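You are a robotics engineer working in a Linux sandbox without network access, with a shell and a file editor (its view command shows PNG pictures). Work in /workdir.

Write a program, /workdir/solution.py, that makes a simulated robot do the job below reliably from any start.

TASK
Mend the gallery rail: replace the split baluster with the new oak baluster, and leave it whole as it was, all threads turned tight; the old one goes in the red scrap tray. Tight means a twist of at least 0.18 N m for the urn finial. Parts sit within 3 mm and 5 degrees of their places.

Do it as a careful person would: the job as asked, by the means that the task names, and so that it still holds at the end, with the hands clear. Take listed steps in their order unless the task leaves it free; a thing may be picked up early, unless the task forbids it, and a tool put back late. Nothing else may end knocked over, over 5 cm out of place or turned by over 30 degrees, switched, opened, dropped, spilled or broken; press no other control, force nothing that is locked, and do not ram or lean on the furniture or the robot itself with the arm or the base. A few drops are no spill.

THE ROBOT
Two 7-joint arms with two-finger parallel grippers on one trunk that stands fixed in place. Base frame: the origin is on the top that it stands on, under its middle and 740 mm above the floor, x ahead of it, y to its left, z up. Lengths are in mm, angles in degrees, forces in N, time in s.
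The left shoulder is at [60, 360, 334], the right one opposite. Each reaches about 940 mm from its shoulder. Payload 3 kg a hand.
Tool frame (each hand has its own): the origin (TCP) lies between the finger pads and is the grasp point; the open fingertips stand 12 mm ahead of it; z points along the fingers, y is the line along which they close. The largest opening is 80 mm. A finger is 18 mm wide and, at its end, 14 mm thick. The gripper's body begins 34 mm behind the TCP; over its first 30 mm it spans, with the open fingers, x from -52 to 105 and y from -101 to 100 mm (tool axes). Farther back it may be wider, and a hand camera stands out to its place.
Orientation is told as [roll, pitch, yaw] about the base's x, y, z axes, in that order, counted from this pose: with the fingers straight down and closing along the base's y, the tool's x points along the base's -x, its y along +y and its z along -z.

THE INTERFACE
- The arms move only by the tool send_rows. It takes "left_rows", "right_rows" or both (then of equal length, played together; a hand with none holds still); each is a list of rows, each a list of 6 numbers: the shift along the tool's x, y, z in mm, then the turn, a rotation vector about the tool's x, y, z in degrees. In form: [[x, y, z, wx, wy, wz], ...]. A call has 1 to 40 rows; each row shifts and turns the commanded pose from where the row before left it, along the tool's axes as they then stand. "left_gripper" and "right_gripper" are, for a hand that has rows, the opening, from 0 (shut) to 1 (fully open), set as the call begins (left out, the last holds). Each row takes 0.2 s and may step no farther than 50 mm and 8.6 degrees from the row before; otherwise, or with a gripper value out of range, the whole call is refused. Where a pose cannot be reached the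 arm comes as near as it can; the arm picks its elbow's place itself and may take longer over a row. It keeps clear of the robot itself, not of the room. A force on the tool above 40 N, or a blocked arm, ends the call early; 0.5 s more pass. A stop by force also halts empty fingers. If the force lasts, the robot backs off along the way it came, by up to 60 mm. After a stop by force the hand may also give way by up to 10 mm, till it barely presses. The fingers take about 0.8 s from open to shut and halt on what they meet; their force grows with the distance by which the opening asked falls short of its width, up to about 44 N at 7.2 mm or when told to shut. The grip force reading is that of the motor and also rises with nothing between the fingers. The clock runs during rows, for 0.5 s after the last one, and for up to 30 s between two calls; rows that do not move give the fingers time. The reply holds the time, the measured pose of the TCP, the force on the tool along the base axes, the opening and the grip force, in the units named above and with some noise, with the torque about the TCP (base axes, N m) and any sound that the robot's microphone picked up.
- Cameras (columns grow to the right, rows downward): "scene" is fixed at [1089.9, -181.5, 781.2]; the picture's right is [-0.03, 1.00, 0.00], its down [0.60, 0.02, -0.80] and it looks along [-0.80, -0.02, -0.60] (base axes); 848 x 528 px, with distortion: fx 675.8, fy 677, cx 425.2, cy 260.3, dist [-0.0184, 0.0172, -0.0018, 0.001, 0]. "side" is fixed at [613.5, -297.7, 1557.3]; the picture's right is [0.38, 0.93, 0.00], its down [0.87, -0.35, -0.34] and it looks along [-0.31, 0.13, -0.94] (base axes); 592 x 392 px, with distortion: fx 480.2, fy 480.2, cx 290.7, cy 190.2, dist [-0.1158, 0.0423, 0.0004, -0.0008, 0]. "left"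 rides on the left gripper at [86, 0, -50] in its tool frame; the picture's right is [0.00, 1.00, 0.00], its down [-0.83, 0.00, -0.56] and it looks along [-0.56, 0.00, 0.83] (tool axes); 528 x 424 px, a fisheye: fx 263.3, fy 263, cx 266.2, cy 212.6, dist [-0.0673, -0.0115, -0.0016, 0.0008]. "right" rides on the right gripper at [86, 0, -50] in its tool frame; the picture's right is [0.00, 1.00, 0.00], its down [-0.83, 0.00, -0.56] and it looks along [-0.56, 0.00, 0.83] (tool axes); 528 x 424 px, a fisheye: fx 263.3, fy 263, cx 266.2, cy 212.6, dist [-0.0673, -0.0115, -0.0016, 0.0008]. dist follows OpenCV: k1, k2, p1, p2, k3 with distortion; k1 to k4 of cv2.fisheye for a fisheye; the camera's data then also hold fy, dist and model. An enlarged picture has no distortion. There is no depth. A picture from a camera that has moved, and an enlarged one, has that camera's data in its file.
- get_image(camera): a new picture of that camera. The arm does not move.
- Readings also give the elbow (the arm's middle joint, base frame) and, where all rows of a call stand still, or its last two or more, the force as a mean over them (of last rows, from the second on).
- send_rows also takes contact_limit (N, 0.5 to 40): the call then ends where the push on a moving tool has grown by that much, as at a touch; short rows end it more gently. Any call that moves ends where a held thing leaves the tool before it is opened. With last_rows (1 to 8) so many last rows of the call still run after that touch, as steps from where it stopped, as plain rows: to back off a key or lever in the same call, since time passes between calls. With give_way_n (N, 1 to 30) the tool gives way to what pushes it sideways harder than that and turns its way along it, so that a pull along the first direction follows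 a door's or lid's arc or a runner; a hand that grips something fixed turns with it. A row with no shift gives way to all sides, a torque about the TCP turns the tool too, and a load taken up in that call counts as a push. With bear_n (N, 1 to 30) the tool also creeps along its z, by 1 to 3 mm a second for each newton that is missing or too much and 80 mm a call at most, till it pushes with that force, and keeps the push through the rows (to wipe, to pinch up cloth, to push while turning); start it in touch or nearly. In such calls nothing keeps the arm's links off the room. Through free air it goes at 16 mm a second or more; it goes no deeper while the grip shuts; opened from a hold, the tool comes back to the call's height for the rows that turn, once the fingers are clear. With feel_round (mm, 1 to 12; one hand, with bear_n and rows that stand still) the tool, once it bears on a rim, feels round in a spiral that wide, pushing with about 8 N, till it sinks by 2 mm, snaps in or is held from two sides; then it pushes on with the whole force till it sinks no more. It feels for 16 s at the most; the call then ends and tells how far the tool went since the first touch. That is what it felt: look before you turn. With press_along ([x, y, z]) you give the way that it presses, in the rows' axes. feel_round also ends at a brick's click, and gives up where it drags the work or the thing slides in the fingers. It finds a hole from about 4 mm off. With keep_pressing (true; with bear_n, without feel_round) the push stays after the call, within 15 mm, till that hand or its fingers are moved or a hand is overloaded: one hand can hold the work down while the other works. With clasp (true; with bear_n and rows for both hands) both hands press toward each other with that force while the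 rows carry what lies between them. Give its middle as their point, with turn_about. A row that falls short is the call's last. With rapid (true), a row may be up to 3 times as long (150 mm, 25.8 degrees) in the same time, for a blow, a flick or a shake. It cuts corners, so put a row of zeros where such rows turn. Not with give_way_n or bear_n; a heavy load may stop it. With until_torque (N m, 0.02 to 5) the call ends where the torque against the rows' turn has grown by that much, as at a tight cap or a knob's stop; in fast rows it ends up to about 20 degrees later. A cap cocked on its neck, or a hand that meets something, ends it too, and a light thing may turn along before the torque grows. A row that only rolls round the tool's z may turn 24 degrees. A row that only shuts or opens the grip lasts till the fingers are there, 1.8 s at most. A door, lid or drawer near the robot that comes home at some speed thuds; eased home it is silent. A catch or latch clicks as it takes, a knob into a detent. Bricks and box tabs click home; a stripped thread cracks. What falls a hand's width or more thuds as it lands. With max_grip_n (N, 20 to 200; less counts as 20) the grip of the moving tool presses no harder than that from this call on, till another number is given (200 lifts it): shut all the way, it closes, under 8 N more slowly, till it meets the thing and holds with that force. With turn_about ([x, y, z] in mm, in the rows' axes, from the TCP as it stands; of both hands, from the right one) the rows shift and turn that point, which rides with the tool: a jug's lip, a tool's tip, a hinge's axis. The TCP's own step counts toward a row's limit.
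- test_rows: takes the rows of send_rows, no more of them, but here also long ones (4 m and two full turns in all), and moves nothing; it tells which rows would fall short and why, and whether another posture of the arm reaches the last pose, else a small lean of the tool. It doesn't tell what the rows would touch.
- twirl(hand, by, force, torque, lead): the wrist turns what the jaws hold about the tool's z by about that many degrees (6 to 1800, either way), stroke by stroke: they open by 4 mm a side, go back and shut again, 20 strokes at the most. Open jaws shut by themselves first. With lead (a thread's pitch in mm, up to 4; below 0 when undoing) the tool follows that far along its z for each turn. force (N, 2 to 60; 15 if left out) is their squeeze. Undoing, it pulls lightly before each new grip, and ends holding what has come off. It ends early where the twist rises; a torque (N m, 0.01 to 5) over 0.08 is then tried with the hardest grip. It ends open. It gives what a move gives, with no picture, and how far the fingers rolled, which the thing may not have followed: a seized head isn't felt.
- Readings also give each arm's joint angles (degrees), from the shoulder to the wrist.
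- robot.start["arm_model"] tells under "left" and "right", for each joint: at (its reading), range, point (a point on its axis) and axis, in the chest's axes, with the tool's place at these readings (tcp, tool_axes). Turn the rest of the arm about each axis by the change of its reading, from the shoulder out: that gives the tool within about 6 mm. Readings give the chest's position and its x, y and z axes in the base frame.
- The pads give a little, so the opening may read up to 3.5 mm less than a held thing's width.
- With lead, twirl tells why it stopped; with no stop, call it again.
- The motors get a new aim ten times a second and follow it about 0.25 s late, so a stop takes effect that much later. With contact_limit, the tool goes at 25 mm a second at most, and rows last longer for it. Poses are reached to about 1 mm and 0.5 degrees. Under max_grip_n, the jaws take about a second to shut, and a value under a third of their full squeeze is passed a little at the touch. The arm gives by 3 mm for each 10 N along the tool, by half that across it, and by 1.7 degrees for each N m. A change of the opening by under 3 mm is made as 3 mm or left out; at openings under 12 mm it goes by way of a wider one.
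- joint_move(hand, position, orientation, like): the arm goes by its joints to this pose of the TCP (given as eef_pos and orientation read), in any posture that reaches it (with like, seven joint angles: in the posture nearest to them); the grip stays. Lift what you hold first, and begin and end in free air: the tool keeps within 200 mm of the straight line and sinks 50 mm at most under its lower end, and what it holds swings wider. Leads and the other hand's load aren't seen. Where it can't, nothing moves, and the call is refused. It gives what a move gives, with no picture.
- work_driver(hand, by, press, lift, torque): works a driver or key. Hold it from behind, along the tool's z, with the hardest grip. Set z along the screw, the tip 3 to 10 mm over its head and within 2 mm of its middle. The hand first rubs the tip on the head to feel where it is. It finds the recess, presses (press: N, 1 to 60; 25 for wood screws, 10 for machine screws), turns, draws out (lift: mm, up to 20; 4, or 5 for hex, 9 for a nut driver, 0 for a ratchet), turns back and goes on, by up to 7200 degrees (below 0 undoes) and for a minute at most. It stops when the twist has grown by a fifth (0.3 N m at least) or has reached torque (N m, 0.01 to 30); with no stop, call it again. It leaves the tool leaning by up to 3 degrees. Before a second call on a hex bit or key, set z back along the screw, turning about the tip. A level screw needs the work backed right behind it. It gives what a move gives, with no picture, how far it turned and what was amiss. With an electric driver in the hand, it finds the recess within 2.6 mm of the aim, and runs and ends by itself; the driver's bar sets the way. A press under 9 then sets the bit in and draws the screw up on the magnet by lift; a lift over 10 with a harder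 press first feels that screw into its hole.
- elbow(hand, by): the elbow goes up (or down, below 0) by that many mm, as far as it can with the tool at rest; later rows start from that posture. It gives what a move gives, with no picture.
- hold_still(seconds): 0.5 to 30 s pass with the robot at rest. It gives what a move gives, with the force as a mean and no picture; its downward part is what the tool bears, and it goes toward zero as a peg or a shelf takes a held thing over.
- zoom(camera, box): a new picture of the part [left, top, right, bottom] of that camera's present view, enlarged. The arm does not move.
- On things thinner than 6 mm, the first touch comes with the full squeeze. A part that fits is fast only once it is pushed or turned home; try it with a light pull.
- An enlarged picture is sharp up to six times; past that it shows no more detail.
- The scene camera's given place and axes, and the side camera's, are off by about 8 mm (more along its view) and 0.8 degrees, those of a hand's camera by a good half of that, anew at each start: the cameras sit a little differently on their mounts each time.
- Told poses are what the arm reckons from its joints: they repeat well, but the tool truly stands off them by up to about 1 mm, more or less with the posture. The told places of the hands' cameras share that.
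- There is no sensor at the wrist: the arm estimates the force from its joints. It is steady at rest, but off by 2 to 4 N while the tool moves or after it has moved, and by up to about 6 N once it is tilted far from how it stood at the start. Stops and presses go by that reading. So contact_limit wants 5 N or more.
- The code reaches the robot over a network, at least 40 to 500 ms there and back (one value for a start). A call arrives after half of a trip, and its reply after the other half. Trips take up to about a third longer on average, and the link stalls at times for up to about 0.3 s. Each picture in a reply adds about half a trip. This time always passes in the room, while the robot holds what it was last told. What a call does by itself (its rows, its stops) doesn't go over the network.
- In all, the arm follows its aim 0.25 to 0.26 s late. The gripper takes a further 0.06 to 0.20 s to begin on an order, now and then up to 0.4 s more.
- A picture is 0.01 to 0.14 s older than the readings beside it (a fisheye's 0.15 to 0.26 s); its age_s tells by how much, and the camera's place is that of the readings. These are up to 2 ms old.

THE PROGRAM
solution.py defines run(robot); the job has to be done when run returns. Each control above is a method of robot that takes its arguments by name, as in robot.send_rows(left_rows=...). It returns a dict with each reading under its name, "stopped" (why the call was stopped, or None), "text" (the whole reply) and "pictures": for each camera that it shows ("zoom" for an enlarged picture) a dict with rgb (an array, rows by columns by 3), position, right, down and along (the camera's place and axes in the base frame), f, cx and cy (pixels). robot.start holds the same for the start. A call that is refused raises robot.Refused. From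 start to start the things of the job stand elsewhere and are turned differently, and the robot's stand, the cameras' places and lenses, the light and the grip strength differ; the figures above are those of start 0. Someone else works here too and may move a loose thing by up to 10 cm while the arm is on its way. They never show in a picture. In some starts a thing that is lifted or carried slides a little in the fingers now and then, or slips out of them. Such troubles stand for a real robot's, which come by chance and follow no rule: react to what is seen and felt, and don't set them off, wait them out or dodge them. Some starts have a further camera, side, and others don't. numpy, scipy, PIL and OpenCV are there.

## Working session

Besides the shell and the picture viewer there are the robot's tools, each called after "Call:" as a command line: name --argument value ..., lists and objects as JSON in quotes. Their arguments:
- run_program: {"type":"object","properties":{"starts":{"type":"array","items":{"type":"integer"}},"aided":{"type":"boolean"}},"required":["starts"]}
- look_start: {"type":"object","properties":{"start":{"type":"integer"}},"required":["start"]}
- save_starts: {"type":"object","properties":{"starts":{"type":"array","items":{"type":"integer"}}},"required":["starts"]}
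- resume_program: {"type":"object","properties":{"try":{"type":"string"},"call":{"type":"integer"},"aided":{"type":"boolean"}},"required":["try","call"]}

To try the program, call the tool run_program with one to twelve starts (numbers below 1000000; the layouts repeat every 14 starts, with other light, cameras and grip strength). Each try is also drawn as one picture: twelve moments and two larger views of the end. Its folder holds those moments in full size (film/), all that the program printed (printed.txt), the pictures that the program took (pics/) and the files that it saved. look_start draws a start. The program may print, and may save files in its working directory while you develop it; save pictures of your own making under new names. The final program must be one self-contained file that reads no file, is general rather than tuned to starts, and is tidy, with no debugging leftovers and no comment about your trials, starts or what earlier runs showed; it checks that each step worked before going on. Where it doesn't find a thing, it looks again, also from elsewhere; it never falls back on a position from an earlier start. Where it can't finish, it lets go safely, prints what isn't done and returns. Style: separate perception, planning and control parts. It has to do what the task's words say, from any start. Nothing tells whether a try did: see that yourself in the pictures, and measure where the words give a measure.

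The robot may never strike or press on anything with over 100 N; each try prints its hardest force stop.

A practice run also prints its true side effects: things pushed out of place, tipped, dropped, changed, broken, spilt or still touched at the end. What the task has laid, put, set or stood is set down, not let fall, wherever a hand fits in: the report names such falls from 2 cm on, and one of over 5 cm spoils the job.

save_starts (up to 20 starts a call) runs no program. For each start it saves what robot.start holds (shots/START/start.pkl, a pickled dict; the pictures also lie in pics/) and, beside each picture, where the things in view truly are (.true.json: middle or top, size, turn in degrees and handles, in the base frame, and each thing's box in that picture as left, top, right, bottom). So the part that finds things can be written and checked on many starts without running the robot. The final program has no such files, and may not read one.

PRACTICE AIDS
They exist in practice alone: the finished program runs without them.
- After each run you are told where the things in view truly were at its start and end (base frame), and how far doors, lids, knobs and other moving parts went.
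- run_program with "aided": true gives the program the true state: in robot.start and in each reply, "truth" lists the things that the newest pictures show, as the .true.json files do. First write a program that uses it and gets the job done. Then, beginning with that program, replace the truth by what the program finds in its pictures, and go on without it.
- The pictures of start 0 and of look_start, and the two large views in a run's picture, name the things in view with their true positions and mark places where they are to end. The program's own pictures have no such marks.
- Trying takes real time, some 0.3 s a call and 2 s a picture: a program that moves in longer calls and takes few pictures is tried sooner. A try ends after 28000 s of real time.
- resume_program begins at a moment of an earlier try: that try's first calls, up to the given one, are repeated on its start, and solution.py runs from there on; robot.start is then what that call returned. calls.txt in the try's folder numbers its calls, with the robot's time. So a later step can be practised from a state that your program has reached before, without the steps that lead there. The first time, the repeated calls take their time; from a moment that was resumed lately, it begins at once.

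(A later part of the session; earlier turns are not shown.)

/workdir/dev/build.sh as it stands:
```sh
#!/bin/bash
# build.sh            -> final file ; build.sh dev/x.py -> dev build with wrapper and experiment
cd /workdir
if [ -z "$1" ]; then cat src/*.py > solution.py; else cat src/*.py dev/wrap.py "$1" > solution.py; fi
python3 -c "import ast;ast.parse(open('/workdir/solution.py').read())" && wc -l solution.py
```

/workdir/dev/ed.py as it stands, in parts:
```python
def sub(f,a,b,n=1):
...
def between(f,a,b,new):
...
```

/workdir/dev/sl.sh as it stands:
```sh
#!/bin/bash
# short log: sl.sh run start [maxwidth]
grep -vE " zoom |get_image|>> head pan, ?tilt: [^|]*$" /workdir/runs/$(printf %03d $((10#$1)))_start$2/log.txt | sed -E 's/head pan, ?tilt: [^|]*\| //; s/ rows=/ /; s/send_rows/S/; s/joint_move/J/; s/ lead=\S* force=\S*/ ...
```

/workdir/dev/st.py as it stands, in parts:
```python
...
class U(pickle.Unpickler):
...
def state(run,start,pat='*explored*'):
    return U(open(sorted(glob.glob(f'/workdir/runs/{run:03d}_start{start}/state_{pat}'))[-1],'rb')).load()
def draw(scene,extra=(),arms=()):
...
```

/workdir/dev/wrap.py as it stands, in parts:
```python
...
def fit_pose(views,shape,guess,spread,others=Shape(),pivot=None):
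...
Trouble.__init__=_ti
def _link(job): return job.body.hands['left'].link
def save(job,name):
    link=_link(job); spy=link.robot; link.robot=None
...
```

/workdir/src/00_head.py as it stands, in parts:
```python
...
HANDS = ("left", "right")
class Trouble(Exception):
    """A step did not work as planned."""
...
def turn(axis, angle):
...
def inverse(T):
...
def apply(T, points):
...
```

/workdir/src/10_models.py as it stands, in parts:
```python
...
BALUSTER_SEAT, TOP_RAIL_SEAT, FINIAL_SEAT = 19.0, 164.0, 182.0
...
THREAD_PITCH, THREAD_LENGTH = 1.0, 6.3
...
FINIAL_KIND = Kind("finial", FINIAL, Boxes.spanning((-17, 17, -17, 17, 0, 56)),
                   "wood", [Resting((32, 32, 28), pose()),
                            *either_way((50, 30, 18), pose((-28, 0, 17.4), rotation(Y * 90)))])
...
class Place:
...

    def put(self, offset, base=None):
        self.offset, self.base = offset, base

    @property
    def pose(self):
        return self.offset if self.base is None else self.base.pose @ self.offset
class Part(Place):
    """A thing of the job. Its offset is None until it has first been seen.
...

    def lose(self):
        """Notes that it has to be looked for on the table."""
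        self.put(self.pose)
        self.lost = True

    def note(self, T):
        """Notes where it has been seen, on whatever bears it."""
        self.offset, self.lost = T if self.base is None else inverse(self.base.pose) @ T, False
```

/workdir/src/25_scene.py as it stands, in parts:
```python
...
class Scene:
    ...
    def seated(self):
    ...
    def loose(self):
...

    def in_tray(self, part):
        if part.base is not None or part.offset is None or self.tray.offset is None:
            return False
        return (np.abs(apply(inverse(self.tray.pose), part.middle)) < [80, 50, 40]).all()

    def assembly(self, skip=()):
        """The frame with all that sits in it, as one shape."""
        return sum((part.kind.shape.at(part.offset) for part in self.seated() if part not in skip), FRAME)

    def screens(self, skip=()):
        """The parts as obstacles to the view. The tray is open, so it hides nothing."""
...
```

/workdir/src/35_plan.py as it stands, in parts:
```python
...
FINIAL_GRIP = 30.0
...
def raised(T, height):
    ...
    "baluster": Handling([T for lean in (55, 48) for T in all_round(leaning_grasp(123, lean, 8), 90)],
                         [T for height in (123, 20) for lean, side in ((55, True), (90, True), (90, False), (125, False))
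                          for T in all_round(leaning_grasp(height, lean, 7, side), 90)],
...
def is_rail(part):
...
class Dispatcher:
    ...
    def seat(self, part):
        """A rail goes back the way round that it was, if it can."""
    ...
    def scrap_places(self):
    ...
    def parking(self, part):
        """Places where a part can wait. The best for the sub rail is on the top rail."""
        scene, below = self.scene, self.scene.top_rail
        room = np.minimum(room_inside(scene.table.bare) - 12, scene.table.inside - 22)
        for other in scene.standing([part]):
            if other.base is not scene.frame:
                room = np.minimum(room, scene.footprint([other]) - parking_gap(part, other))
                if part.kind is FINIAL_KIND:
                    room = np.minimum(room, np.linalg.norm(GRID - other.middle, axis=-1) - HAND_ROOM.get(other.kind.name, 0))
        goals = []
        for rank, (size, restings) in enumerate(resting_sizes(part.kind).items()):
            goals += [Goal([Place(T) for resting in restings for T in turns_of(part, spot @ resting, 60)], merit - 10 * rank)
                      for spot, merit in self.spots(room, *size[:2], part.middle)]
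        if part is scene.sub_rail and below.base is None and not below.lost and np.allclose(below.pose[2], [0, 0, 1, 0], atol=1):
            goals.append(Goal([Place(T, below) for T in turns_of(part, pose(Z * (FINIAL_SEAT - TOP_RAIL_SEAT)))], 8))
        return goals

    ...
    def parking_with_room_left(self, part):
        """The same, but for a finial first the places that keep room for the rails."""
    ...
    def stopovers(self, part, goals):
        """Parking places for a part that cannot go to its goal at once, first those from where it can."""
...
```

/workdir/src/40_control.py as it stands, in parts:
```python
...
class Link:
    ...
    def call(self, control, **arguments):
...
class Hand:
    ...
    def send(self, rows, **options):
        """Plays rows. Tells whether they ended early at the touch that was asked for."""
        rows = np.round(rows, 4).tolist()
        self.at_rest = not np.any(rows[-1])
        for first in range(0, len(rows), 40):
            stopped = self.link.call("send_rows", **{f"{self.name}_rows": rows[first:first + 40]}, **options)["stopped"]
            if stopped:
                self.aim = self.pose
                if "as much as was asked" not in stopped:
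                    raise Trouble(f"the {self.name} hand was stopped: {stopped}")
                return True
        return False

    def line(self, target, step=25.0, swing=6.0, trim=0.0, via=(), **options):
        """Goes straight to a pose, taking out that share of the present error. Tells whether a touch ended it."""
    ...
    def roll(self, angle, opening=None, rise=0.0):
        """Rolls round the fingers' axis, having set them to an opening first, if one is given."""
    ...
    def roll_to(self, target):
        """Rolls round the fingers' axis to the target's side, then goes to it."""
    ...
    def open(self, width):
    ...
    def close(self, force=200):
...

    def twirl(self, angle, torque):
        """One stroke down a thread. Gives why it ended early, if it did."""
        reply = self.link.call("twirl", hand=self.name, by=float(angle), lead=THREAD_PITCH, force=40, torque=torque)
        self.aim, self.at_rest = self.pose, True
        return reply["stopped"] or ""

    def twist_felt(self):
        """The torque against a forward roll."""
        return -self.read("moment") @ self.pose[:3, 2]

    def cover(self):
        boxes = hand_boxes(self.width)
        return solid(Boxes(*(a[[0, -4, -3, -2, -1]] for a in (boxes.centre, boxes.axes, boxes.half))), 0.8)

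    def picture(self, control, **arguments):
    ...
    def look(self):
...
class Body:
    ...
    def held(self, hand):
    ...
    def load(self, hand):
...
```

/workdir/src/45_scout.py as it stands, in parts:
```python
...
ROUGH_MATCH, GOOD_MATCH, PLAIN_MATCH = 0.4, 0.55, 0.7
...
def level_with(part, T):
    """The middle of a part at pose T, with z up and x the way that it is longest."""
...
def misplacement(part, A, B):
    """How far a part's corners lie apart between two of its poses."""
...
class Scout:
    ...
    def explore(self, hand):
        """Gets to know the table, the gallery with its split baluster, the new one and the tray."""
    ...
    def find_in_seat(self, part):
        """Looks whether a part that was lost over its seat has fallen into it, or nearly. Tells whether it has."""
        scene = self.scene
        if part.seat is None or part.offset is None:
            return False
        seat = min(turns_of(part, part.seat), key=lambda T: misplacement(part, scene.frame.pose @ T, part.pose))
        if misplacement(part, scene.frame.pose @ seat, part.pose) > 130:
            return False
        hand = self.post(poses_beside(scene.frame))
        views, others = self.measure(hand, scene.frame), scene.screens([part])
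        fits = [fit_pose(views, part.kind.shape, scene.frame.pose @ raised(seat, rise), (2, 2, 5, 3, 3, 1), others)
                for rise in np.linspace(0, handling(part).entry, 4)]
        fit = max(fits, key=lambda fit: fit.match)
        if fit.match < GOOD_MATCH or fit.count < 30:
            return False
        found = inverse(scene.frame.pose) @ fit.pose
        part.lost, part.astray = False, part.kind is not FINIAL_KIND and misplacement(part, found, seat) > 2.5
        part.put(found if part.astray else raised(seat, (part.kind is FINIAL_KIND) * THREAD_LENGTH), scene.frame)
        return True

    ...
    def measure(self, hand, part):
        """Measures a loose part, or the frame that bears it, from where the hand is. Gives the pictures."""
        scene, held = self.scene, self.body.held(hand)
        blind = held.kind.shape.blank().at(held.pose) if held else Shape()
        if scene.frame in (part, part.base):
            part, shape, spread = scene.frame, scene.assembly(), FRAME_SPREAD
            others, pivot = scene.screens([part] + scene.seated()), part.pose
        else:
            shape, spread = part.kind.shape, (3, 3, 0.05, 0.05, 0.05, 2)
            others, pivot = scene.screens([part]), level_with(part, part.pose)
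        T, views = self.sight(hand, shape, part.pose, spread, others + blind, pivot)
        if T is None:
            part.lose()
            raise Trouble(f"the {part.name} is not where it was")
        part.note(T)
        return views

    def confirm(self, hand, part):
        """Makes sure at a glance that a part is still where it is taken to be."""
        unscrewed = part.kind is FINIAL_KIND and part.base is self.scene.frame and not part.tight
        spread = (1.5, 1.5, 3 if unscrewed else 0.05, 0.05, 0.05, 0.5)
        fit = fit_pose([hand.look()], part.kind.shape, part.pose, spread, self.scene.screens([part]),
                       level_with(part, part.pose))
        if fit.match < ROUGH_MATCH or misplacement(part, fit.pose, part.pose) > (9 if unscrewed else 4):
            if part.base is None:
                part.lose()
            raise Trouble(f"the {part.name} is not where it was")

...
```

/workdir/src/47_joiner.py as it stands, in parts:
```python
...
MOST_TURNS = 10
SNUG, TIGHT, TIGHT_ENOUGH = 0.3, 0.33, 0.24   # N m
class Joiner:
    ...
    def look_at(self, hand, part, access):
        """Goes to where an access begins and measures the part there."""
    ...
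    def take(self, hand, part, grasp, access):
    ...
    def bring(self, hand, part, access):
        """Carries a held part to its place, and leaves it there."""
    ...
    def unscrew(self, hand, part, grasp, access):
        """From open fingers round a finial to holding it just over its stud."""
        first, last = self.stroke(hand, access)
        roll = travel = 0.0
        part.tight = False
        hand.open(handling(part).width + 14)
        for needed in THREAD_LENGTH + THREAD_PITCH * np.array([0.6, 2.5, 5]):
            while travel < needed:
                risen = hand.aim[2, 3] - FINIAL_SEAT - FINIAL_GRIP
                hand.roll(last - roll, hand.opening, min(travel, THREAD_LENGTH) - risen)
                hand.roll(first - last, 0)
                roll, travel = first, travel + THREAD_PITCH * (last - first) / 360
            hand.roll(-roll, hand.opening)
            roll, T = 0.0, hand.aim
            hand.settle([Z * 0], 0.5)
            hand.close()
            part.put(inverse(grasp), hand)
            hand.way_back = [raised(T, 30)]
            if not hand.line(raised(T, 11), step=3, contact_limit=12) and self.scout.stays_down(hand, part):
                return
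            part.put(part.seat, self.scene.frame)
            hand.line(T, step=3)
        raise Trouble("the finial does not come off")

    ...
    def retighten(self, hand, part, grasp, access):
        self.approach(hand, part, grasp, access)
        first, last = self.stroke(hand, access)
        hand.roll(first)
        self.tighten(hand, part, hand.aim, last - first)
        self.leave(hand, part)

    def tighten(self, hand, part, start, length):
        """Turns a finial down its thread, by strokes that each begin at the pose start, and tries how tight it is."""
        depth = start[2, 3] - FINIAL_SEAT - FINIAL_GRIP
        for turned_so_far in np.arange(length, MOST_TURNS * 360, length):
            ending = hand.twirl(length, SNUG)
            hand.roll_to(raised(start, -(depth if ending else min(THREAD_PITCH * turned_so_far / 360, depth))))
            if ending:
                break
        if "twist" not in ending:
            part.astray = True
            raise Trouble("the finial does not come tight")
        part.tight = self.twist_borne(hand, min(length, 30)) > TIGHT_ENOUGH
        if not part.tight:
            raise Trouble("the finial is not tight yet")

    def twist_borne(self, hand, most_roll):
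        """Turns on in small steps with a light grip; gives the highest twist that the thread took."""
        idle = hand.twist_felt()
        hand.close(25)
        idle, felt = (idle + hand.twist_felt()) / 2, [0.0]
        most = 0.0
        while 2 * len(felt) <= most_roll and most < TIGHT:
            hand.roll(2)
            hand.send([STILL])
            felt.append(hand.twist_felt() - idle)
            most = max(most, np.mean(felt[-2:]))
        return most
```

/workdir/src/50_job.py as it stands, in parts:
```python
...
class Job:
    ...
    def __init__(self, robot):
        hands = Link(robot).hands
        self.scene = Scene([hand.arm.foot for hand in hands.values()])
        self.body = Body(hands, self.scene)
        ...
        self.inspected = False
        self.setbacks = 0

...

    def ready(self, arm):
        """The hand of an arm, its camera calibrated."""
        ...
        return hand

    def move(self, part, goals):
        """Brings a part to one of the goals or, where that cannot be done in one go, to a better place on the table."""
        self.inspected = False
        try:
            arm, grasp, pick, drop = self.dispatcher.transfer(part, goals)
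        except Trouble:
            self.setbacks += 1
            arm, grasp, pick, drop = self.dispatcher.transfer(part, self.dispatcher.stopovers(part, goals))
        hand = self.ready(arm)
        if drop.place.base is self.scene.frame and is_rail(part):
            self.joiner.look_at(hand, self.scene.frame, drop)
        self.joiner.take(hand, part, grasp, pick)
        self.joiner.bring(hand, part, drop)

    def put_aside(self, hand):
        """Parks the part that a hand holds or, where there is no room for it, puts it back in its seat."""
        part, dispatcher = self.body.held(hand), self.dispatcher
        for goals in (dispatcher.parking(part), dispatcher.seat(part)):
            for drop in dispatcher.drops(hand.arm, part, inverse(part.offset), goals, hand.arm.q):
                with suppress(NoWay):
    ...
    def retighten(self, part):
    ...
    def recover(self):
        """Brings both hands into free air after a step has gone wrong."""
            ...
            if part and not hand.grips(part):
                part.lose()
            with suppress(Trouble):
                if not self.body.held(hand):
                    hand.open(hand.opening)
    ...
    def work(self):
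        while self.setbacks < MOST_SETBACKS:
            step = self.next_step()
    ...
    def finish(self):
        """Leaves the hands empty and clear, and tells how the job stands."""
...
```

```bash
cp -r /workdir/src /tmp/src_bak3; cd /workdir/dev; cat > /tmp/e.py <<'E'
from ed import *
# Part.put clears lost
sub('10_models.py','''    def lose(self):
        """Notes that it has to be looked for on the table."""''','''    def put(self, offset, base=None):
        self.offset, self.base, self.lost = offset, base, False

    def lose(self):
        """Notes that it has to be looked for."""''')
sub('10_models.py','''        self.offset, self.lost = T if self.base is None else inverse(self.base.pose) @ T, False''','''        self.put(T if self.base is None else inverse(self.base.pose) @ T, self.base)''')
between('25_scene.py','    def in_tray(self, part):','    def assembly(','''    def in_tray(self, baluster):
        """Whether both its ends lie inside the tray and under its rim."""
        ends = apply(inverse(self.tray.pose) @ baluster.pose, [Z * 0, Z * 142])
        return baluster.base is None and (np.abs(ends) < [90, 60, 28]).all()

''')
sub('35_plan.py','for height in (123, 20) for lean','for height in (123, 20, 54) for lean')
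between('40_control.py','    def twirl(self, angle, torque):','    def twist_felt(','''    def twirl(self, angle, torque):
        """One stroke down a thread, which leaves the fingers open. Tells whether the twist rose to the torque."""
        reply = self.link.call("twirl", hand=self.name, by=float(angle), lead=THREAD_PITCH, force=40, torque=torque)
        self.aim, self.at_rest, ending = self.pose, True, reply["stopped"] or ""
        if "no room" in ending:
            self.close()
            snug = self.line(self.aim @ turn(Z, angle), swing=5, until_torque=torque)
            self.open(self.opening)
            return snug
        if ending and "twist" not in ending:
            raise Trouble(f"the {self.name} hand was stopped: {ending}")
        return bool(ending)

''')
between('45_scout.py','''        part.lost, part.astray = False, part.kind''','''        return True

    def search''','''        if part.kind is FINIAL_KIND:
            rise = np.clip(found[2, 3] - seat[2, 3], 0, THREAD_LENGTH)
            part.astray, part.tight = part.astray or (part.tight and rise > 2), False
            part.put(raised(seat, rise), scene.frame)
        else:
            part.astray = misplacement(part, found, seat) > 2.5
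            part.put(found if part.astray else seat, scene.frame)
''')
between('45_scout.py','''        unscrewed = part.kind''','''            raise Trouble(f"the {part.name} is not where it was")

    def measure_held''','''        fit = fit_pose([hand.look()], part.kind.shape, part.pose, (1.5, 1.5, 0.05, 0.05, 0.05, 0.5),
                       self.scene.screens([part]), level_with(part, part.pose))
        if fit.match < ROUGH_MATCH or misplacement(part, fit.pose, part.pose) > 4:
            part.lose()
''')
sub('47_joiner.py','''        roll = travel = 0.0
        part.tight = False
''','''        roll, travel = 0.0, max(part.offset[2, 3] - FINIAL_SEAT - 1, 0)
        part.tight = False
        part.lose()
''')
sub('47_joiner.py','''        """From open fingers round a finial to holding it just over its stud."""''','''        """From open fingers round a finial to holding it just over its stud. While it turns, it counts as lost."""''')
sub('47_joiner.py','''            part.put(part.seat, self.scene.frame)
            hand.line(T, step=3)
''','''            part.lose()
            hand.line(T, step=3)
''')
sub('47_joiner.py','''        part.put(part.seat, self.scene.frame)
        hand.roll(first - np.clip''','''        part.lose()
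        hand.roll(first - np.clip''')
sub('47_joiner.py','''        hand.roll(first)
        self.tighten(''','''        hand.roll(first)
        part.lose()
        self.tighten(''')
between('47_joiner.py','    def tighten(self','    def twist_borne','''    def tighten(self, hand, part, start, length):
        """Turns a finial down its thread, by strokes that each begin at the pose start, till it proves tight."""
        depth = start[2, 3] - FINIAL_SEAT - FINIAL_GRIP
        for turned_so_far in np.arange(length, MOST_TURNS * 360, length):
            snug = hand.twirl(length, SNUG)
            again = raised(start, -min(THREAD_PITCH * turned_so_far / 360, depth))
            hand.roll_to(again)
            if snug:
                part.tight = self.twist_borne(hand, min(length, 30)) > TIGHT_ENOUGH
                if part.tight:
                    return part.put(part.seat, self.scene.frame)
                hand.open(hand.opening)
                hand.roll_to(again)
        part.astray = True
        raise Trouble("the finial does not come tight")

''')
between('50_job.py','        self.setbacks = 0','    def ready(','''        self.setbacks = []

    def due_steps(self):
        """The steps that can come next, each as its name and a function that does it, the first choice first."""
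        scene, body, dispatcher, split = self.scene, self.body, self.dispatcher, self.scene.split
        if split is None:
            return [("find the parts", lambda: self.scout.explore(body.hands[HANDS[len(self.setbacks) % 2]]))]
        for hand in body.hands.values():
            if body.held(hand):
                return [(f"put the {body.held(hand).name} aside", lambda: self.put_aside(hand))]
        for part in scene.parts:
            if part.lost:
                return [(f"find the {part.name}", lambda: self.scout.search(part))]
        missing = sorted((part for part in scene.loose() if part.seat is not None and part is not split),
                         key=lambda part: part.seat[2, 3])
        wrong = [part for part in scene.seated() if part.astray or part is split]
        lowest = min((part.seat[2, 3] for part in wrong + missing), default=np.inf)
        in_the_way = wrong + [part for part in scene.seated() if part.seat[2, 3] > lowest]
        top = max(in_the_way, key=lambda part: part.seat[2, 3], default=None)
        slack = [part for part in scene.finials if part.base is scene.frame and not part.tight]
        scrap = [(f"scrap the {split.name}", lambda: self.move(split, dispatcher.scrap_places()))] * (not scene.in_tray(split))
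        if top is split:
            return scrap
        if top:
            return [(f"take off the {top.name}", lambda: self.move(top, dispatcher.parking_with_room_left(top)))]
        if slack:
            return scrap + [("tighten the finial", lambda: self.retighten(slack[0]))]
        if missing:
            return scrap + [(f"fit the {missing[0].name}", lambda: self.move(missing[0], dispatcher.seat(missing[0])))]
        return scrap or [("check the result", self.inspect)] * (not self.inspected)

    def next_step(self):
        """The step to take now, or None when all is done. One that keeps failing lets another go first."""
        return min(self.due_steps(), key=lambda step: self.setbacks.count(step[0]) // 2, default=None)

''')
between('50_job.py','    def move(self','    def put_aside(','''    def move(self, part, goals):
        """Brings a part to one of the goals or, where that cannot be done in one go, to a better place on the table."""
        self.inspected = False
        try:
            transfer = self.dispatcher.transfer(part, goals)
        except Trouble:
            self.carry_out(part, self.dispatcher.transfer(part, self.dispatcher.stopovers(part, goals)))
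            raise Trouble(f"the {part.name} needed a stopover")
        self.carry_out(part, transfer)

    def carry_out(self, part, transfer):
        arm, grasp, pick, drop = transfer
        hand = self.ready(arm)
        if drop.place.base is self.scene.frame and is_rail(part):
            self.joiner.look_at(hand, self.scene.frame, drop)
        self.joiner.take(hand, part, grasp, pick)
        self.joiner.bring(hand, part, drop)

''')
sub('50_job.py','while self.setbacks < MOST_SETBACKS','while len(self.setbacks) < MOST_SETBACKS')
sub('50_job.py','''                self.setbacks += 1
                self.recover()''','''                self.setbacks.append(step[0])
                self.recover()''')
sub('/workdir/dev/wrap.py','''    return job
def print''','''    if not isinstance(job.setbacks,list): job.setbacks=[]
    return job
def print''')
sub('/workdir/dev/st.py',"""    return U(open(sorted(glob.glob(f'/workdir/runs/{run:03d}_start{start}/state_{pat}'))[-1],'rb')).load()""","""    job=U(open(sorted(glob.glob(f'/workdir/runs/{run:03d}_start{start}/state_{pat}'))[-1],'rb')).load(); job.setbacks=[]
    return job""")
E
PYTHONPATH=. python3 /tmp/e.py; grep -n "\.lost\|setbacks" ../src/*.py; ls ../runs/026_start18/state* ../runs/026_start17/state*; cat > x10.py <<'E'
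def run(robot):
    global MOST_SETBACKS
    MOST_SETBACKS=6
    job=load(robot,STATE); job.work(); job.finish()
E
```

```text
../src/10_models.py:198:        self.lost, self.astray, self.tight = seat is None, False, False
../src/10_models.py:205:        self.offset, self.base, self.lost = offset, base, False
../src/10_models.py:210:        self.lost = True
../src/35_plan.py:140:        if part is scene.sub_rail and below.base is None and not below.lost and np.allclose(below.pose[2], [0, 0, 1, 0], atol=1):
../src/45_scout.py:146:        known = [other for other in scene.standing([part, scene.tray]) if not other.lost]
../src/50_job.py:21:        self.setbacks = []
../src/50_job.py:27:            return [("find the parts", lambda: self.scout.explore(body.hands[HANDS[len(self.setbacks) % 2]]))]
../src/50_job.py:32:            if part.lost:
../src/50_job.py:54:        return min(self.due_steps(), key=lambda step: self.setbacks.count(step[0]) // 2, default=None)
../src/50_job.py:112:        while len(self.setbacks) < MOST_SETBACKS:
../src/50_job.py:121:                self.setbacks.append(step[0])
../runs/026_start17/state_0067_explored.pkl
../runs/026_start17/state_0245_take-off-the-finial.pkl
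../runs/026_start17/state_0360_take-off-the-top-rail.pkl
../runs/026_start17/state_0393_take-off-the-sub-rail.pkl
../runs/026_start17/state_0432_scrap-the-split-baluster.pkl
../runs/026_start17/state_0483_fit-the-new-baluster.pkl
../runs/026_start17/state_0530_fit-the-sub-rail.pkl
../runs/026_start17/state_0590_fit-the-top-rail.pkl
../runs/026_start17/state_0642_fit-the-finial.pkl
../runs/026_start17/state_0691_take-off-the-finial.pkl
../runs/026_start17/state_0869_fit-the-finial.pkl
../runs/026_start17/state_0908_take-off-the-finial.pkl
../runs/026_start17/state_1089_fit-the-finial.pkl
../runs/026_start17/state_1132_take-off-the-finial.pkl
../runs/026_start17/state_1314_take-off-the-finial.pkl
../runs/026_start17/state_1318_find-the-gallery-base.pkl
../runs/026_start17/state_1334_take-off-the-finial.pkl
../runs/026_start17/state_1428_fit-the-finial.pkl
../runs/026_start17/state_1544_fit-the-finial.pkl
../runs/026_start17/state_1668_check-the-result.pkl
../runs/026_start17/state_1688_done.pkl
../runs/026_start17/state_1692_done.pkl
../runs/026_start18/state_0063_explored.pkl
../runs/026_start18/state_0221_take-off-the-finial.pkl
../runs/026_start18/state_0295_take-off-the-top-rail.pkl
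../runs/026_start18/state_0364_take-off-the-sub-rail.pkl
../runs/026_start18/state_0407_scrap-the-split-baluster.pkl
../runs/026_start18/state_0441_find-the-split-baluster.pkl
../runs/026_start18/state_0462_fit-the-new-baluster.pkl
../runs/026_start18/state_0523_fit-the-sub-rail.pkl
../runs/026_start18/state_0580_fit-the-top-rail.pkl
../runs/026_start18/state_0600_find-the-top-rail.pkl
../runs/026_start18/state_0629_fit-the-top-rail.pkl
../runs/026_start18/state_0691_fit-the-finial.pkl
../runs/026_start18/state_0741_take-off-the-finial.pkl
../runs/026_start18/state_0746_find-the-gallery-base.pkl
../runs/026_start18/state_0765_take-off-the-finial.pkl
../runs/026_start18/state_0773_find-the-gallery-base.pkl
../runs/026_start18/state_0793_take-off-the-finial.pkl
../runs/026_start18/state_0802_find-the-gallery-base.pkl
../runs/026_start18/state_0825_take-off-the-finial.pkl
../runs/026_start18/state_0833_find-the-gallery-base.pkl
../runs/026_start18/state_0854_take-off-the-finial.pkl
../runs/026_start18/state_0869_find-the-gallery-base.pkl
```

```bash
cd /workdir/dev; cat > x10.py <<'E'
def run(robot):
    global MOST_SETBACKS
    MOST_SETBACKS=6
    def off(p):
        r=_link(load(robot,p)).readings
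        return sum(np.abs(np.array(r[h+'_eef_pos'])-robot.start[h+'_eef_pos']).sum() for h in HANDS)+abs(r['time_s']-robot.start['time_s'])/100
    best=min(STATES,key=off); print('state',best,off(best))
    job=load(robot,best); job.work(); job.finish()
E
cat > res.sh <<'E'
#!/bin/bash
# res.sh run:start:call ...
cd /workdir; s=""; for a in "$@"; do IFS=: read r n c <<<"$a"; s="$s'/workdir/runs/$(printf %03d $((10#$r)))_start$n/state_$(printf %04d $((10#$c)))*',"; done
(echo "STATES=[$s]"; cat dev/${X:-x10}.py) > /tmp/x.py; dev/build.sh /tmp/x.py
E
chmod +x res.sh; ./res.sh 26:18:691 26:27:399
```

```text
2324 solution.py
```

Call:
resume_program --try "026_start18" --call 691 --aided true

```text
start 18: the program ran to its end; ended at 2088 s after 720 calls; force stops 2, the hardest at 46 N; side effects: none; picture: runs/027_start18/film.png
truly, at the start (base frame, mm): gallery base rail middle [143.0, -78.0, 95.0], turned 59.0 degrees; oak baluster middle [84.0, -174.0, 90.0], turned 59.0 degrees; oak baluster middle [113.0, -126.0, 90.0], turned 59.0 degrees; oak baluster middle [143.0, -78.0, 90.0], turned 59.0 degrees; oak baluster middle [381.0, -102.0, 11.0], turned 34.0 degrees; oak baluster middle [201.0, 17.0, 90.0], turned 59.0 degrees; molded top rail middle [143.0, -78.0, 173.0], turned 59.0 degrees; urn finial middle [55.0, -222.0, 209.0], turned 59.0 degrees; urn finial middle [230.0, 65.0, 209.0], turned 59.0 degrees; split baluster middle [172.0, -31.0, 90.0], turned 59.0 degrees; red scrap tray top [417.0, 106.0, 4.0], turned 45.0 degrees; red scrap tray middle [417.0, 106.0, 15.0], turned 45.0 degrees
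truly, at the end (base frame, mm): gallery base rail middle [154.0, -53.0, 95.0], turned 63.0 degrees; oak baluster middle [103.0, -152.0, 90.0], turned 63.0 degrees; oak baluster middle [129.0, -103.0, 90.0], turned 63.0 degrees; oak baluster middle [155.0, -53.0, 90.0], turned 63.0 degrees; oak baluster middle [180.0, -3.0, 90.0], turned -117.0 degrees; oak baluster middle [206.0, 47.0, 90.0], turned 63.0 degrees; molded top rail middle [154.0, -53.0, 173.0], turned 63.0 degrees; urn finial middle [77.0, -202.0, 209.0], turned 5.0 degrees; urn finial middle [143.0, -259.0, 18.0], turned -112.0 degrees; split baluster middle [417.0, 106.0, 15.0], turned 45.0 degrees; red scrap tray top [417.0, 106.0, 4.0], turned 45.0 degrees
truly, parts that move: air compressor safety valve ring slides from 0 (shut) to 8 (open) mm: -0 at the start, -0 to -0 on the way, -0 at the end
state /workdir/runs/026_start18/state_0691* 0.4000000000000199
Step: scrap the split baluster
Step: fit the finial
Setback: the left hand was stopped: stopped in row 5 (left hand): the torque grew by the amount asked; the commanded pose is now the measured one
Step: find the finial
Step: tighten the finial
Setback: the left hand was stopped: stopped in row 8 (left hand): the torque grew by the amount asked; the commanded pose is now the measured one
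Step: find the finial
Step: tighten the finial
Setback: the left hand was stopped: stopped in row 2 (left hand): the torque grew by the amount asked; the commanded pose is now the measured one
Step: find the finial
Step: tighten the finial
Setback: the gallery base is not where it was
Step: find the gallery base
Step: tighten the finial
Setback: the left hand was stopped: stopped in row 2 (left hand): the torque grew by the amount asked; the commanded pose is now the measured one
Step: find the finial
Step: fit the finial
Setback: the left arm was stopped: stopped (left hand): the force on the tool passed its limit at 40 N (the readings are from after the stop); the commanded pose is now the measured one
Not done. Still to do, first of all: find the finial
```

```bash
cd /workdir; dev/sl.sh 27 18 210 | grep -v "recognise\|genexpr\|fit_resting" | awk '/Step: fit the finial/{c++} c==1' | sed -n 1,12p;  dev/sl.sh 27 18 210 | grep -n "until_torque\|TROUBLE\|Step" | cut -c1-200 | awk 'NR<14 || /TROUBLE|Step/ || NR%9==0' | head -70
```

```text
### 362s cpu=10 Step: fit the finial
 PLAN finial left scores -0.8 -1.1 to [ 55.93 -221. 210.06] yaw 105 cpu 10
#736 375s S l 1:[0,0,0,0,0,0] gripper=0.7 p=[452.2,68.9,67.1] o=[-0.4,-0.9,-45] F=[2.5,-0.8,-0.2] M=[0.12,0.11,-0.24] w=56.4/0.0
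#737 376s J l p=[397.4,-107.5,81.9] o=[-0.6,-0.6,-52.4] F=[2.9,-0.1,-1.6] M=[0.18,0.13,-0.09] w=56.4/0.0 q=[64,28,-9,122,10,30,-5] dq=2
#738 376s J l p=[260.2,-259.5,100.7] o=[0,0.1,-59.7] F=[2.7,-0.1,-1.6] M=[0.2,0.19,-0.18] w=56.4/0.0 q=[83,36,-12,104,11,42,6] dq=1
#739 377s S l 1:[0,0,0,0,0,0] p=[259.7,-260.2,100.6] o=[0.1,0.1,-60.1] F=[2,0.2,-1.6] M=[0.19,0.06,-0.12] w=56.4/0.1
 fit11 sight d=[-0.86 -0.06 -0.02 -0.01 0.01 0.34] at=[ 259.14 -260.06 -0.02] yaw=60.34 m=0.71 n=191
 fit12 sight d=[ 0.56 -0.01 0.07 0. 0.02 -0.79] at=[ 259.68 -260.07 0.04] yaw=59.55 m=0.76 n=334
#742 378s S l 1:[0.1,-0.1,25.3,0.1,-0.1,0.4] p=[260.1,-260.1,75.3] o=[0,0.1,-60.1] F=[1.6,0.5,-0.2] M=[0.17,0.15,-0.14] w=56.4/0.0
#743 379s S l 1:[0,0,0,0,0,0] p=[260,-259.8,75] o=[0.1,0.1,-60.1] F=[1.8,0.4,-0.5] M=[0.18,0.2,-0.15] w=56.4/0.2
 fit13 confirm d=[-0.53 -0.31 -0.02 -0. 0.02 0.02] at=[ 259.22 -260.48 0.02] yaw=59.56 m=0.76 n=218
#745 380s S l 9:[0,0,45,0,0,0] cl=9 p=[259.6,-260.2,30.1] o=[0.1,0.1,-60.1] F=[1.8,-0.4,-1.4] M=[0.27,0.03,-0.07] w=56.4/0.0
3:### 331s cpu=1 Step: scrap the split baluster
54:### 362s cpu=10 Step: fit the finial
102:#776 403s S l 9:[0,0,0,0,0,42] until_torque=0.3 p=[55.4,-221,217.5] o=[-0.1,0,-109.2] F=[3,-0.3,-0.6] M=[0.18,0.19,-0.06] w=34.1/32.8
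109:#782 410s S l 9:[0,0,0,0,0,42] until_torque=0.3 p=[55.4,-221.5,218.9] o=[0.2,0.4,-109.6] F=[2.6,0.2,-0.9] M=[0.12,0.17,-0.15] w=33.8/32.8
116:#788 417s S l 9:[0,0,0,0,0,42] until_torque=0.3 p=[55.4,-220.5,219.1] o=[0,-0.2,-109.4] F=[0.9,-0.1,0.1] M=[0.17,0.01,-0.2] w=33.6/33.0
123:#794 424s S l 9:[0,0,0,0,0,42] until_torque=0.3 p=[55.4,-220.6,219] o=[0.1,0.2,-109.7] F=[2.1,0,-0.9] M=[0.08,-0.01,-0.23] w=33.6/33.3
130:#800 431s S l 9:[0,0,0,0,0,42] until_torque=0.3 p=[55.7,-220.5,218.5] o=[0.1,0.2,-109.6] F=[1.1,-0.5,-0.9] M=[0.19,-0.04,-0.23] w=33.8/32.9
137:#806 437s S l 9:[0,0,0,0,0,42] until_torque=0.3 p=[55.9,-222.1,218.7] o=[0,0.1,-109.6] F=[0.6,-1.1,-1.4] M=[0.06,0.16,-0.2] w=34.1/32.8
144:#812 442s S l 9:[0,0,0,0,0,42] until_torque=0.3 p=[55.9,-220.9,219.2] o=[0,0.1,-109.5] F=[1.2,-0.4,-1.2] M=[0.17,0.07,-0.14] w=33.8/33.0
151:#818 447s S l 9:[0,0,0,0,0,42] until_torque=0.3 p=[55.7,-221.1,218.8] o=[0,0.1,-109.4] F=[2.2,-0.8,-0.6] M=[0.19,0.03,-0.25] w=34.1/33.2
158:#824 453s S l 9:[0,0,0,0,0,42] until_torque=0.3 p=[55.7,-220.6,218.2] o=[0.3,-0.1,-109.8] F=[2.3,-0.1,-1.2] M=[0.17,0.01,-0.17] w=34.1/32.9
165:#830 458s S l 9:[0,0,0,0,0,42] until_torque=0.3 p=[55,-221.5,218] o=[-0.2,0.1,-109.7] F=[1.3,0.1,-0.7] M=[0.11,0.07,-0.21] w=33.8/33.1
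172:#836 465s S l 9:[0,0,0,0,0,42] until_torque=0.3 p=[55.6,-220.6,218.2] o=[0.3,-0.1,-109.7] F=[2.9,0.1,-1.3] M=[0.26,0.14,-0.19] w=33.6/33.5
207:#866 490s S l 9:[0,0,0,0,0,42] until_torque=0.3 p=[55.9,-220.8,217] o=[0.1,0,-109.8] F=[3.5,-0.3,-0.1] M=[0.11,0.35,-0.3] w=34.3/32.9
230: TROUBLE the left hand was stopped: stopped in row 5 (left hand): the torque grew by the amount asked
235:### 506s cpu=23 Step: find the finial
243: TROUBLE J was refused: it found no way there; nothing moved
246: TROUBLE the left arm fell short
248: TROUBLE J was refused: it found no way there; nothing moved
251: TROUBLE the left arm fell short
320:### 563s cpu=49 Step: tighten the finial
388:#1003 622s S l 9:[0,0,0,0,0,42] until_torque=0.3 p=[56.5,-220.3,215.6] o=[0,-0.3,-109.4] F=[3,-1.2,-0.7] M=[0.18,0.27,-0.2] w=33.8/32.8
451:#1057 682s S l 9:[0,0,0,0,0,42] until_torque=0.3 p=[56,-220.6,214.2] o=[0,-0.1,-109.8] F=[2.1,1.4,-1.2] M=[0.03,0.24,-0.13] w=33.8/33.0
514:#1111 745s S l 9:[0,0,0,0,0,42] until_torque=0.3 p=[55.8,-221.1,213.4] o=[-0.1,-0.2,-109.8] F=[2.8,-0.4,-0.3] M=[0.24,0.16,-0.13] w=33.8/33.1
544: TROUBLE the left hand was stopped: stopped in row 8 (left hand): the torque grew by the amount asked
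549:### 773s cpu=55 Step: find the finial
633:### 837s cpu=82 Step: tighten the finial
657:#1221 862s S l 9:[0,0,0,0,0,42] until_torque=0.3 p=[56.2,-220.3,214.1] o=[0.1,-0.1,-109.7] F=[3,-0.1,-1.7] M=[0.19,0.06,-0.15] w=33.6/32.5
673: TROUBLE the left hand was stopped: stopped in row 2 (left hand): the torque grew by the amount asked
680:### 875s cpu=86 Step: find the finial
684: TROUBLE J was refused: it found no way there; nothing moved
761:### 917s cpu=96 Step: tighten the finial
767: TROUBLE the gallery base is not where it was
770:### 923s cpu=99 Step: find the gallery base
804:### 941s cpu=107 Step: tighten the finial
823: TROUBLE the left hand was stopped: stopped in row 2 (left hand): the torque grew by the amount asked
830:### 958s cpu=111 Step: find the finial
835: TROUBLE J was refused: it found no way there; nothing moved
886:### 993s cpu=120 Step: fit the finial
908: TROUBLE the left arm was stopped: stopped (left hand): the force on the tool passed its limit at 40 N (the readings are from after the stop)
914: TROUBLE the left arm was stopped: stopped (left hand): the force on the tool passed its limit at 46 N (the readings are from after the stop)
```

```bash
cd /workdir; dev/sl.sh 27 18 200 > /tmp/l.txt; grep -n "until_torque\|TROUBLE\|Step" /tmp/l.txt | grep -oE "^[0-9]+|M=\S*|TROUBLE.{12}|Step.*" | paste -sd' ' | sed -E 's/ [0-9]+ M=\[[^,]*,[^,]*,([^]]*)\]/ \1/g' | fold -w 220; sed -n '300,330p' /tmp/l.txt | cut -c1-170; echo; sed -n '532,549p' /tmp/l.txt
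```

```text
3 Step: scrap the split baluster 54 Step: fit the finial -0.06 -0.15 -0.2 -0.23 -0.23 -0.2 -0.14 -0.25 -0.17 -0.21 -0.19 -0.09 -0.2 -0.1 -0.08 -0.3 -0.11 -0.12 -0.11 230 TROUBLE the left ha 235 Step: find the finial 243 
TROUBLE J was refus 246 TROUBLE the left ar 248 TROUBLE J was refus 251 TROUBLE the left ar 320 Step: tighten the finial -0.08 -0.13 -0.2 -0.18 -0.21 -0.12 -0.2 -0.2 -0.19 -0.22 -0.19 -0.18 -0.19 -0.17 -0.15 -0.29 -0.13 
-0.09 -0.2 -0.25 -0.29 -0.12 -0.17 -0.17 -0.22 -0.13 -0.16 -0.14 -0.21 -0.09 544 TROUBLE the left ha 549 Step: find the finial 633 Step: tighten the finial -0.18 -0.15 0.07 -0.56 673 TROUBLE the left ha 680 Step: find th
e finial 684 TROUBLE J was refus 761 Step: tighten the finial 767 TROUBLE the gallery 770 Step: find the gallery base 804 Step: tighten the finial -0.39 823 TROUBLE the left ha 830 Step: find the finial 835 TROUBLE J was
 refus 886 Step: fit the finial 908 TROUBLE the left ar 914 TROUBLE the left ar
 fit41 <genexpr> d=[ 0.77 1.61 -1.03 0.4 0.81 -0.77] at=[381.85 145.05 8.34] yaw=2.79 m=0.22 n=277
#930 556s J l p=[420.1,226.1,212.5] o=[11.6,23.7,-79] F=[1.3,-1.2,-1.3] M=[0.19,0.04,-0.04] w=55.7/0.2 q=[34,-13,-5,152,-34,52,-28] dq=1
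#931 556s J l p=[427.9,258.7,125.5] o=[-29.7,16.1,-146.3] F=[0.6,-0.6,-1.5] M=[0.26,-0.14,-0.11] w=55.7/0.2 q=[-6,7,31,146,-39,56,-87] dq=2
#932 557s J l p=[456.9,224.4,123.5] o=[-11.5,-14.6,162] F=[-1.2,-1,-0.7] M=[0.22,-0.16,-0.14] w=55.7/0.0 q=[-50,26,71,139,-43,58,-146] dq=1
#933 557s J l p=[521.9,239.9,232] o=[0.2,0,130.2] F=[2.2,-0.1,0.5] M=[0,0.19,-0.24] w=55.7/0.0 q=[-78,41,96,136,-48,61,-181] dq=2
#934 558s S l 1:[0,0,0,0,0,0] p=[522,239.9,231.9] o=[0.2,-0.1,130.3] F=[1.7,-0.2,0.2] M=[0.01,0.14,-0.25] w=55.7/0.0
 fit42 <genexpr> d=[ 5.79 -1.43 0. -0. 0. -0.34] at=[506.13 267.49 0. ] yaw=-0.14 m=0.03 n=171
 fit43 fit_resting d=[ 3.11 2.85 -3.81 2.83 -11.52 -0.08] at=[503.49 272.02 6.57] yaw=-0.46 m=0.14 n=220
 fit44 <genexpr> d=[0.21 0.65 0.13 0.15 0.09 0.16] at=[503.14 272.68 6.71] yaw=-0.30 m=0.03 n=184
#936 559s J l p=[495,106,232] o=[4.7,-10.8,137.7] F=[1.6,-0.3,-1.5] M=[0.28,0.08,-0.04] w=55.7/0.1 q=[-48,36,84,123,-34,70,-166] dq=1
#937 560s J l p=[416.3,-33.2,261.1] o=[2.9,-19.8,144.5] F=[1.8,-0.1,-1.7] M=[0.09,0.14,-0.12] w=55.7/0.0 q=[-17,31,71,110,-20,79,-152] dq=0
#938 560s J l p=[273.4,-156,324.1] o=[-0.1,-25,148.7] F=[0.7,-1.4,0.7] M=[0.31,-0.01,-0.09] w=55.7/0.1 q=[13,26,59,98,-6,88,-137] dq=0
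#939 560s S l 1:[0,0,0,0,0,0] p=[273.8,-155.8,324.1] o=[0,-25.1,148.7] F=[0.7,-1.3,0.3] M=[0.34,-0.02,-0.09] w=55.7/0.1
 fit45 sight d=[ 0.08 -1.16 -1.87 0.09 0.01 -0.21] at=[144.36 -77.9 -0.94] yaw=58.49 m=0.68 n=687
 fit46 sight d=[-0.6 0.5 0.76 0.19 -0.05 0.04] at=[143.63 -78.15 -0.18] yaw=58.53 m=0.71 n=1355
 fit47 find_in_seat d=[-1.29 -0.44 3.04 -0.15 0.03 0.3 ] at=[ 54.43 -221.48 185.06] yaw=-1.17 m=0.75 n=176
 fit48 find_in_seat d=[-1.23 -0.44 0.73 -0.15 0.03 0.25] at=[ 54.49 -221.47 185.08] yaw=-1.22 m=0.75 n=176
 fit49 find_in_seat d=[-1.46 -0.44 -1.72 -0.15 -0.02 0.21] at=[ 54.26 -221.47 184.96] yaw=-1.26 m=0.75 n=180
 fit50 find_in_seat d=[-1.19 -0.44 -3.9 -0.14 0.07 0.19] at=[ 54.53 -221.47 185.12] yaw=-1.28 m=0.75 n=176
=== SAVED 942 tighten-the-finial
### 563s cpu=49 Step: tighten the finial
#943 569s J l p=[195.1,-189.6,302.8] o=[-12.1,-6.2,-162.8] F=[1.2,0.4,-0.5] M=[0.16,0.07,-0.12] w=55.7/0.1 q=[22,20,58,106,-10,75,-80] dq=1
#944 569s J l p=[111.8,-207.1,285.6] o=[-1.2,2.7,-116.8] F=[3.8,0.5,-1.8] M=[0.13,0.21,-0.07] w=55.7/0.1 q=[30,14,58,115,-14,62,-22] dq=1
#945 570s J l p=[55,-220,285.2] o=[0.3,0,-91.5] F=[1.6,-0.8,-1] M=[0.33,-0.07,-0.31] w=55.7/0.0 q=[36,15,58,115,-15,58,9] dq=1
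#946 570s S l 1:[0,0,0,0,0,0] p=[55.2,-220,285.2] o=[0.2,0,-91.6] F=[1.5,-0.8,-1.1] M=[0.33,-0.08,-0.3] w=55.7/0.1
 fit51 sight d=[-0.51 0.94 -0.17 0.15 0.01 0.06] at=[142.56 -78.09 -0.35] yaw=58.59 m=0.62 n=262
 fit52 sight d=[ 0.5 -0.41 1.16 -0.17 0.06 0.13] at=[143.18 -77.87 0.81] yaw=58.73 m=0.57 n=625
#950 573s S l 1:[-0.2,0.4,24,0.1,-0.1,-0.3] p=[55.7,-221.2,260.9] o=[-0.1,-0.4,-91.3] F=[0.9,0.1,-0.7] M=[0.1,0.04,-0.24] w=55.7/0.0
#951 573s S l 1:[0,0,0,0,0,0] p=[55.6,-221.2,260.8] o=[-0.1,-0.4,-91.3] F=[1.1,-0.2,-0.8] M=[0.13,0.05,-0.24] w=55.7/0.1
 fit53 confirm d=[ 0.51 0.29 -0.02 -0.01 -0.02 0.02] at=[ 55.41 -220.43 186.13] yaw=-1.25 m=0.53 n=213
#953 574s S l 9:[0,0,45,0,0,0] cl=9 p=[55.9,-221.7,215.9] o=[-0.1,-0.3,-91.3] F=[2.4,1,-1.2] M=[0.09,0.13,-0.23] w=55.7/0.0

#1127 761s twirl l by=42.0 torque=0.3 p=[55.9,-221.1,212.4] o=[-0.2,-0.1,-67.5] F=[3,-0.6,-1] M=[0.27,0.1,-0.14] w=34.1/32.9
 >> fingers rolled: 0.0 | strokes: 0 | stopped: the arm has no room for the strokes
#1128 762s S l 2:[0,0,0,0,0,0] max_grip_n=200 gripper=0.0 p=[55.9,-221.1,212.4] o=[-0.2,-0.1,-67.5] F=[2.8,-0.4,-1] M=[0.24,0.09,-0.14] w=34.1/33.7
#1129 765s S l 9:[0,0,0,0,0,42] until_torque=0.3 p=[55.8,-221,212.3] o=[-0.2,-0.1,-109.7] F=[2.3,-0.9,-4.6] M=[0.1,0.13,-0.21] w=34.1/32.8
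#1130 766s S l 1:[0,0,0,0,0,0] gripper=0.7 p=[55.5,-220.9,213.1] o=[-0.2,-0.1,-109.7] F=[2.3,0.1,-1.4] M=[0.13,0.05,-0.25] w=56.2/0.1
#1131 766s S l 3:[0,0,0,0,0,-42.2] p=[55.2,-220.8,212.9] o=[-0.3,-0.1,-67] F=[2.8,-0.3,0.1] M=[0.16,0.21,-0.27] w=56.2/0.1
#1132 766s S l 1:[0,0.3,-0.1,-0.2,-0.1,0.2] p=[55.4,-220.8,212.9] o=[0.2,-0.3,-67.3] F=[2.9,-0.4,-0.5] M=[0.23,0.17,-0.31] w=56.2/0.1
#1133 768s twirl l by=42.0 torque=0.3 p=[55.4,-220.8,212.9] o=[0.2,-0.3,-67.3] F=[3,-0.4,-0.2] M=[0.23,0.18,-0.3] w=34.3/33.0
 >> fingers rolled: 0.0 | strokes: 0 | stopped: the arm has no room for the strokes
#1134 769s S l 2:[0,0,0,0,0,0] max_grip_n=200 gripper=0.0 p=[55.4,-220.8,212.9] o=[0.2,-0.3,-67.3] F=[3,-0.5,-0.4] M=[0.22,0.19,-0.3] w=34.3/33.0
#1135 772s S l 9:[0,0,0,0,0,42] until_torque=0.3 p=[55.5,-220.8,212.8] o=[0.2,-0.3,-98.5] F=[3.3,-0.8,-0.4] M=[0.22,0.15,-0.09] w=34.3/33.4
 >> stopped in row 8 (left hand): the torque grew by the amount asked
 TROUBLE the left hand was stopped: stopped in row 8 (left hand): the torque grew by the amount asked
### 772s cpu=55 Setback: the left hand was stopped: stopped in row 8 (left hand): the torque grew by the amount asked
#1136 773s S l 1:[0,0,0,0,0,0] gripper=0.7 p=[55.4,-220.8,212.8] o=[0.2,-0.3,-98.5] F=[2.9,-0.6,-0.6] M=[0.2,0.15,-0.06] w=56.2/0.0
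#1137 773s S l 10:[-0,0.3,-48.3,0.1,0.1,-7.2] cl=15 p=[55.3,-220.6,261.1] o=[0.2,-0.2,-91.5] F=[1.2,-0.4,-1.3] M=[0.32,0.02,-0.24] w=56.2/0.0
=== SAVED 1137 find-the-finial
### 773s cpu=55 Step: find the finial
```

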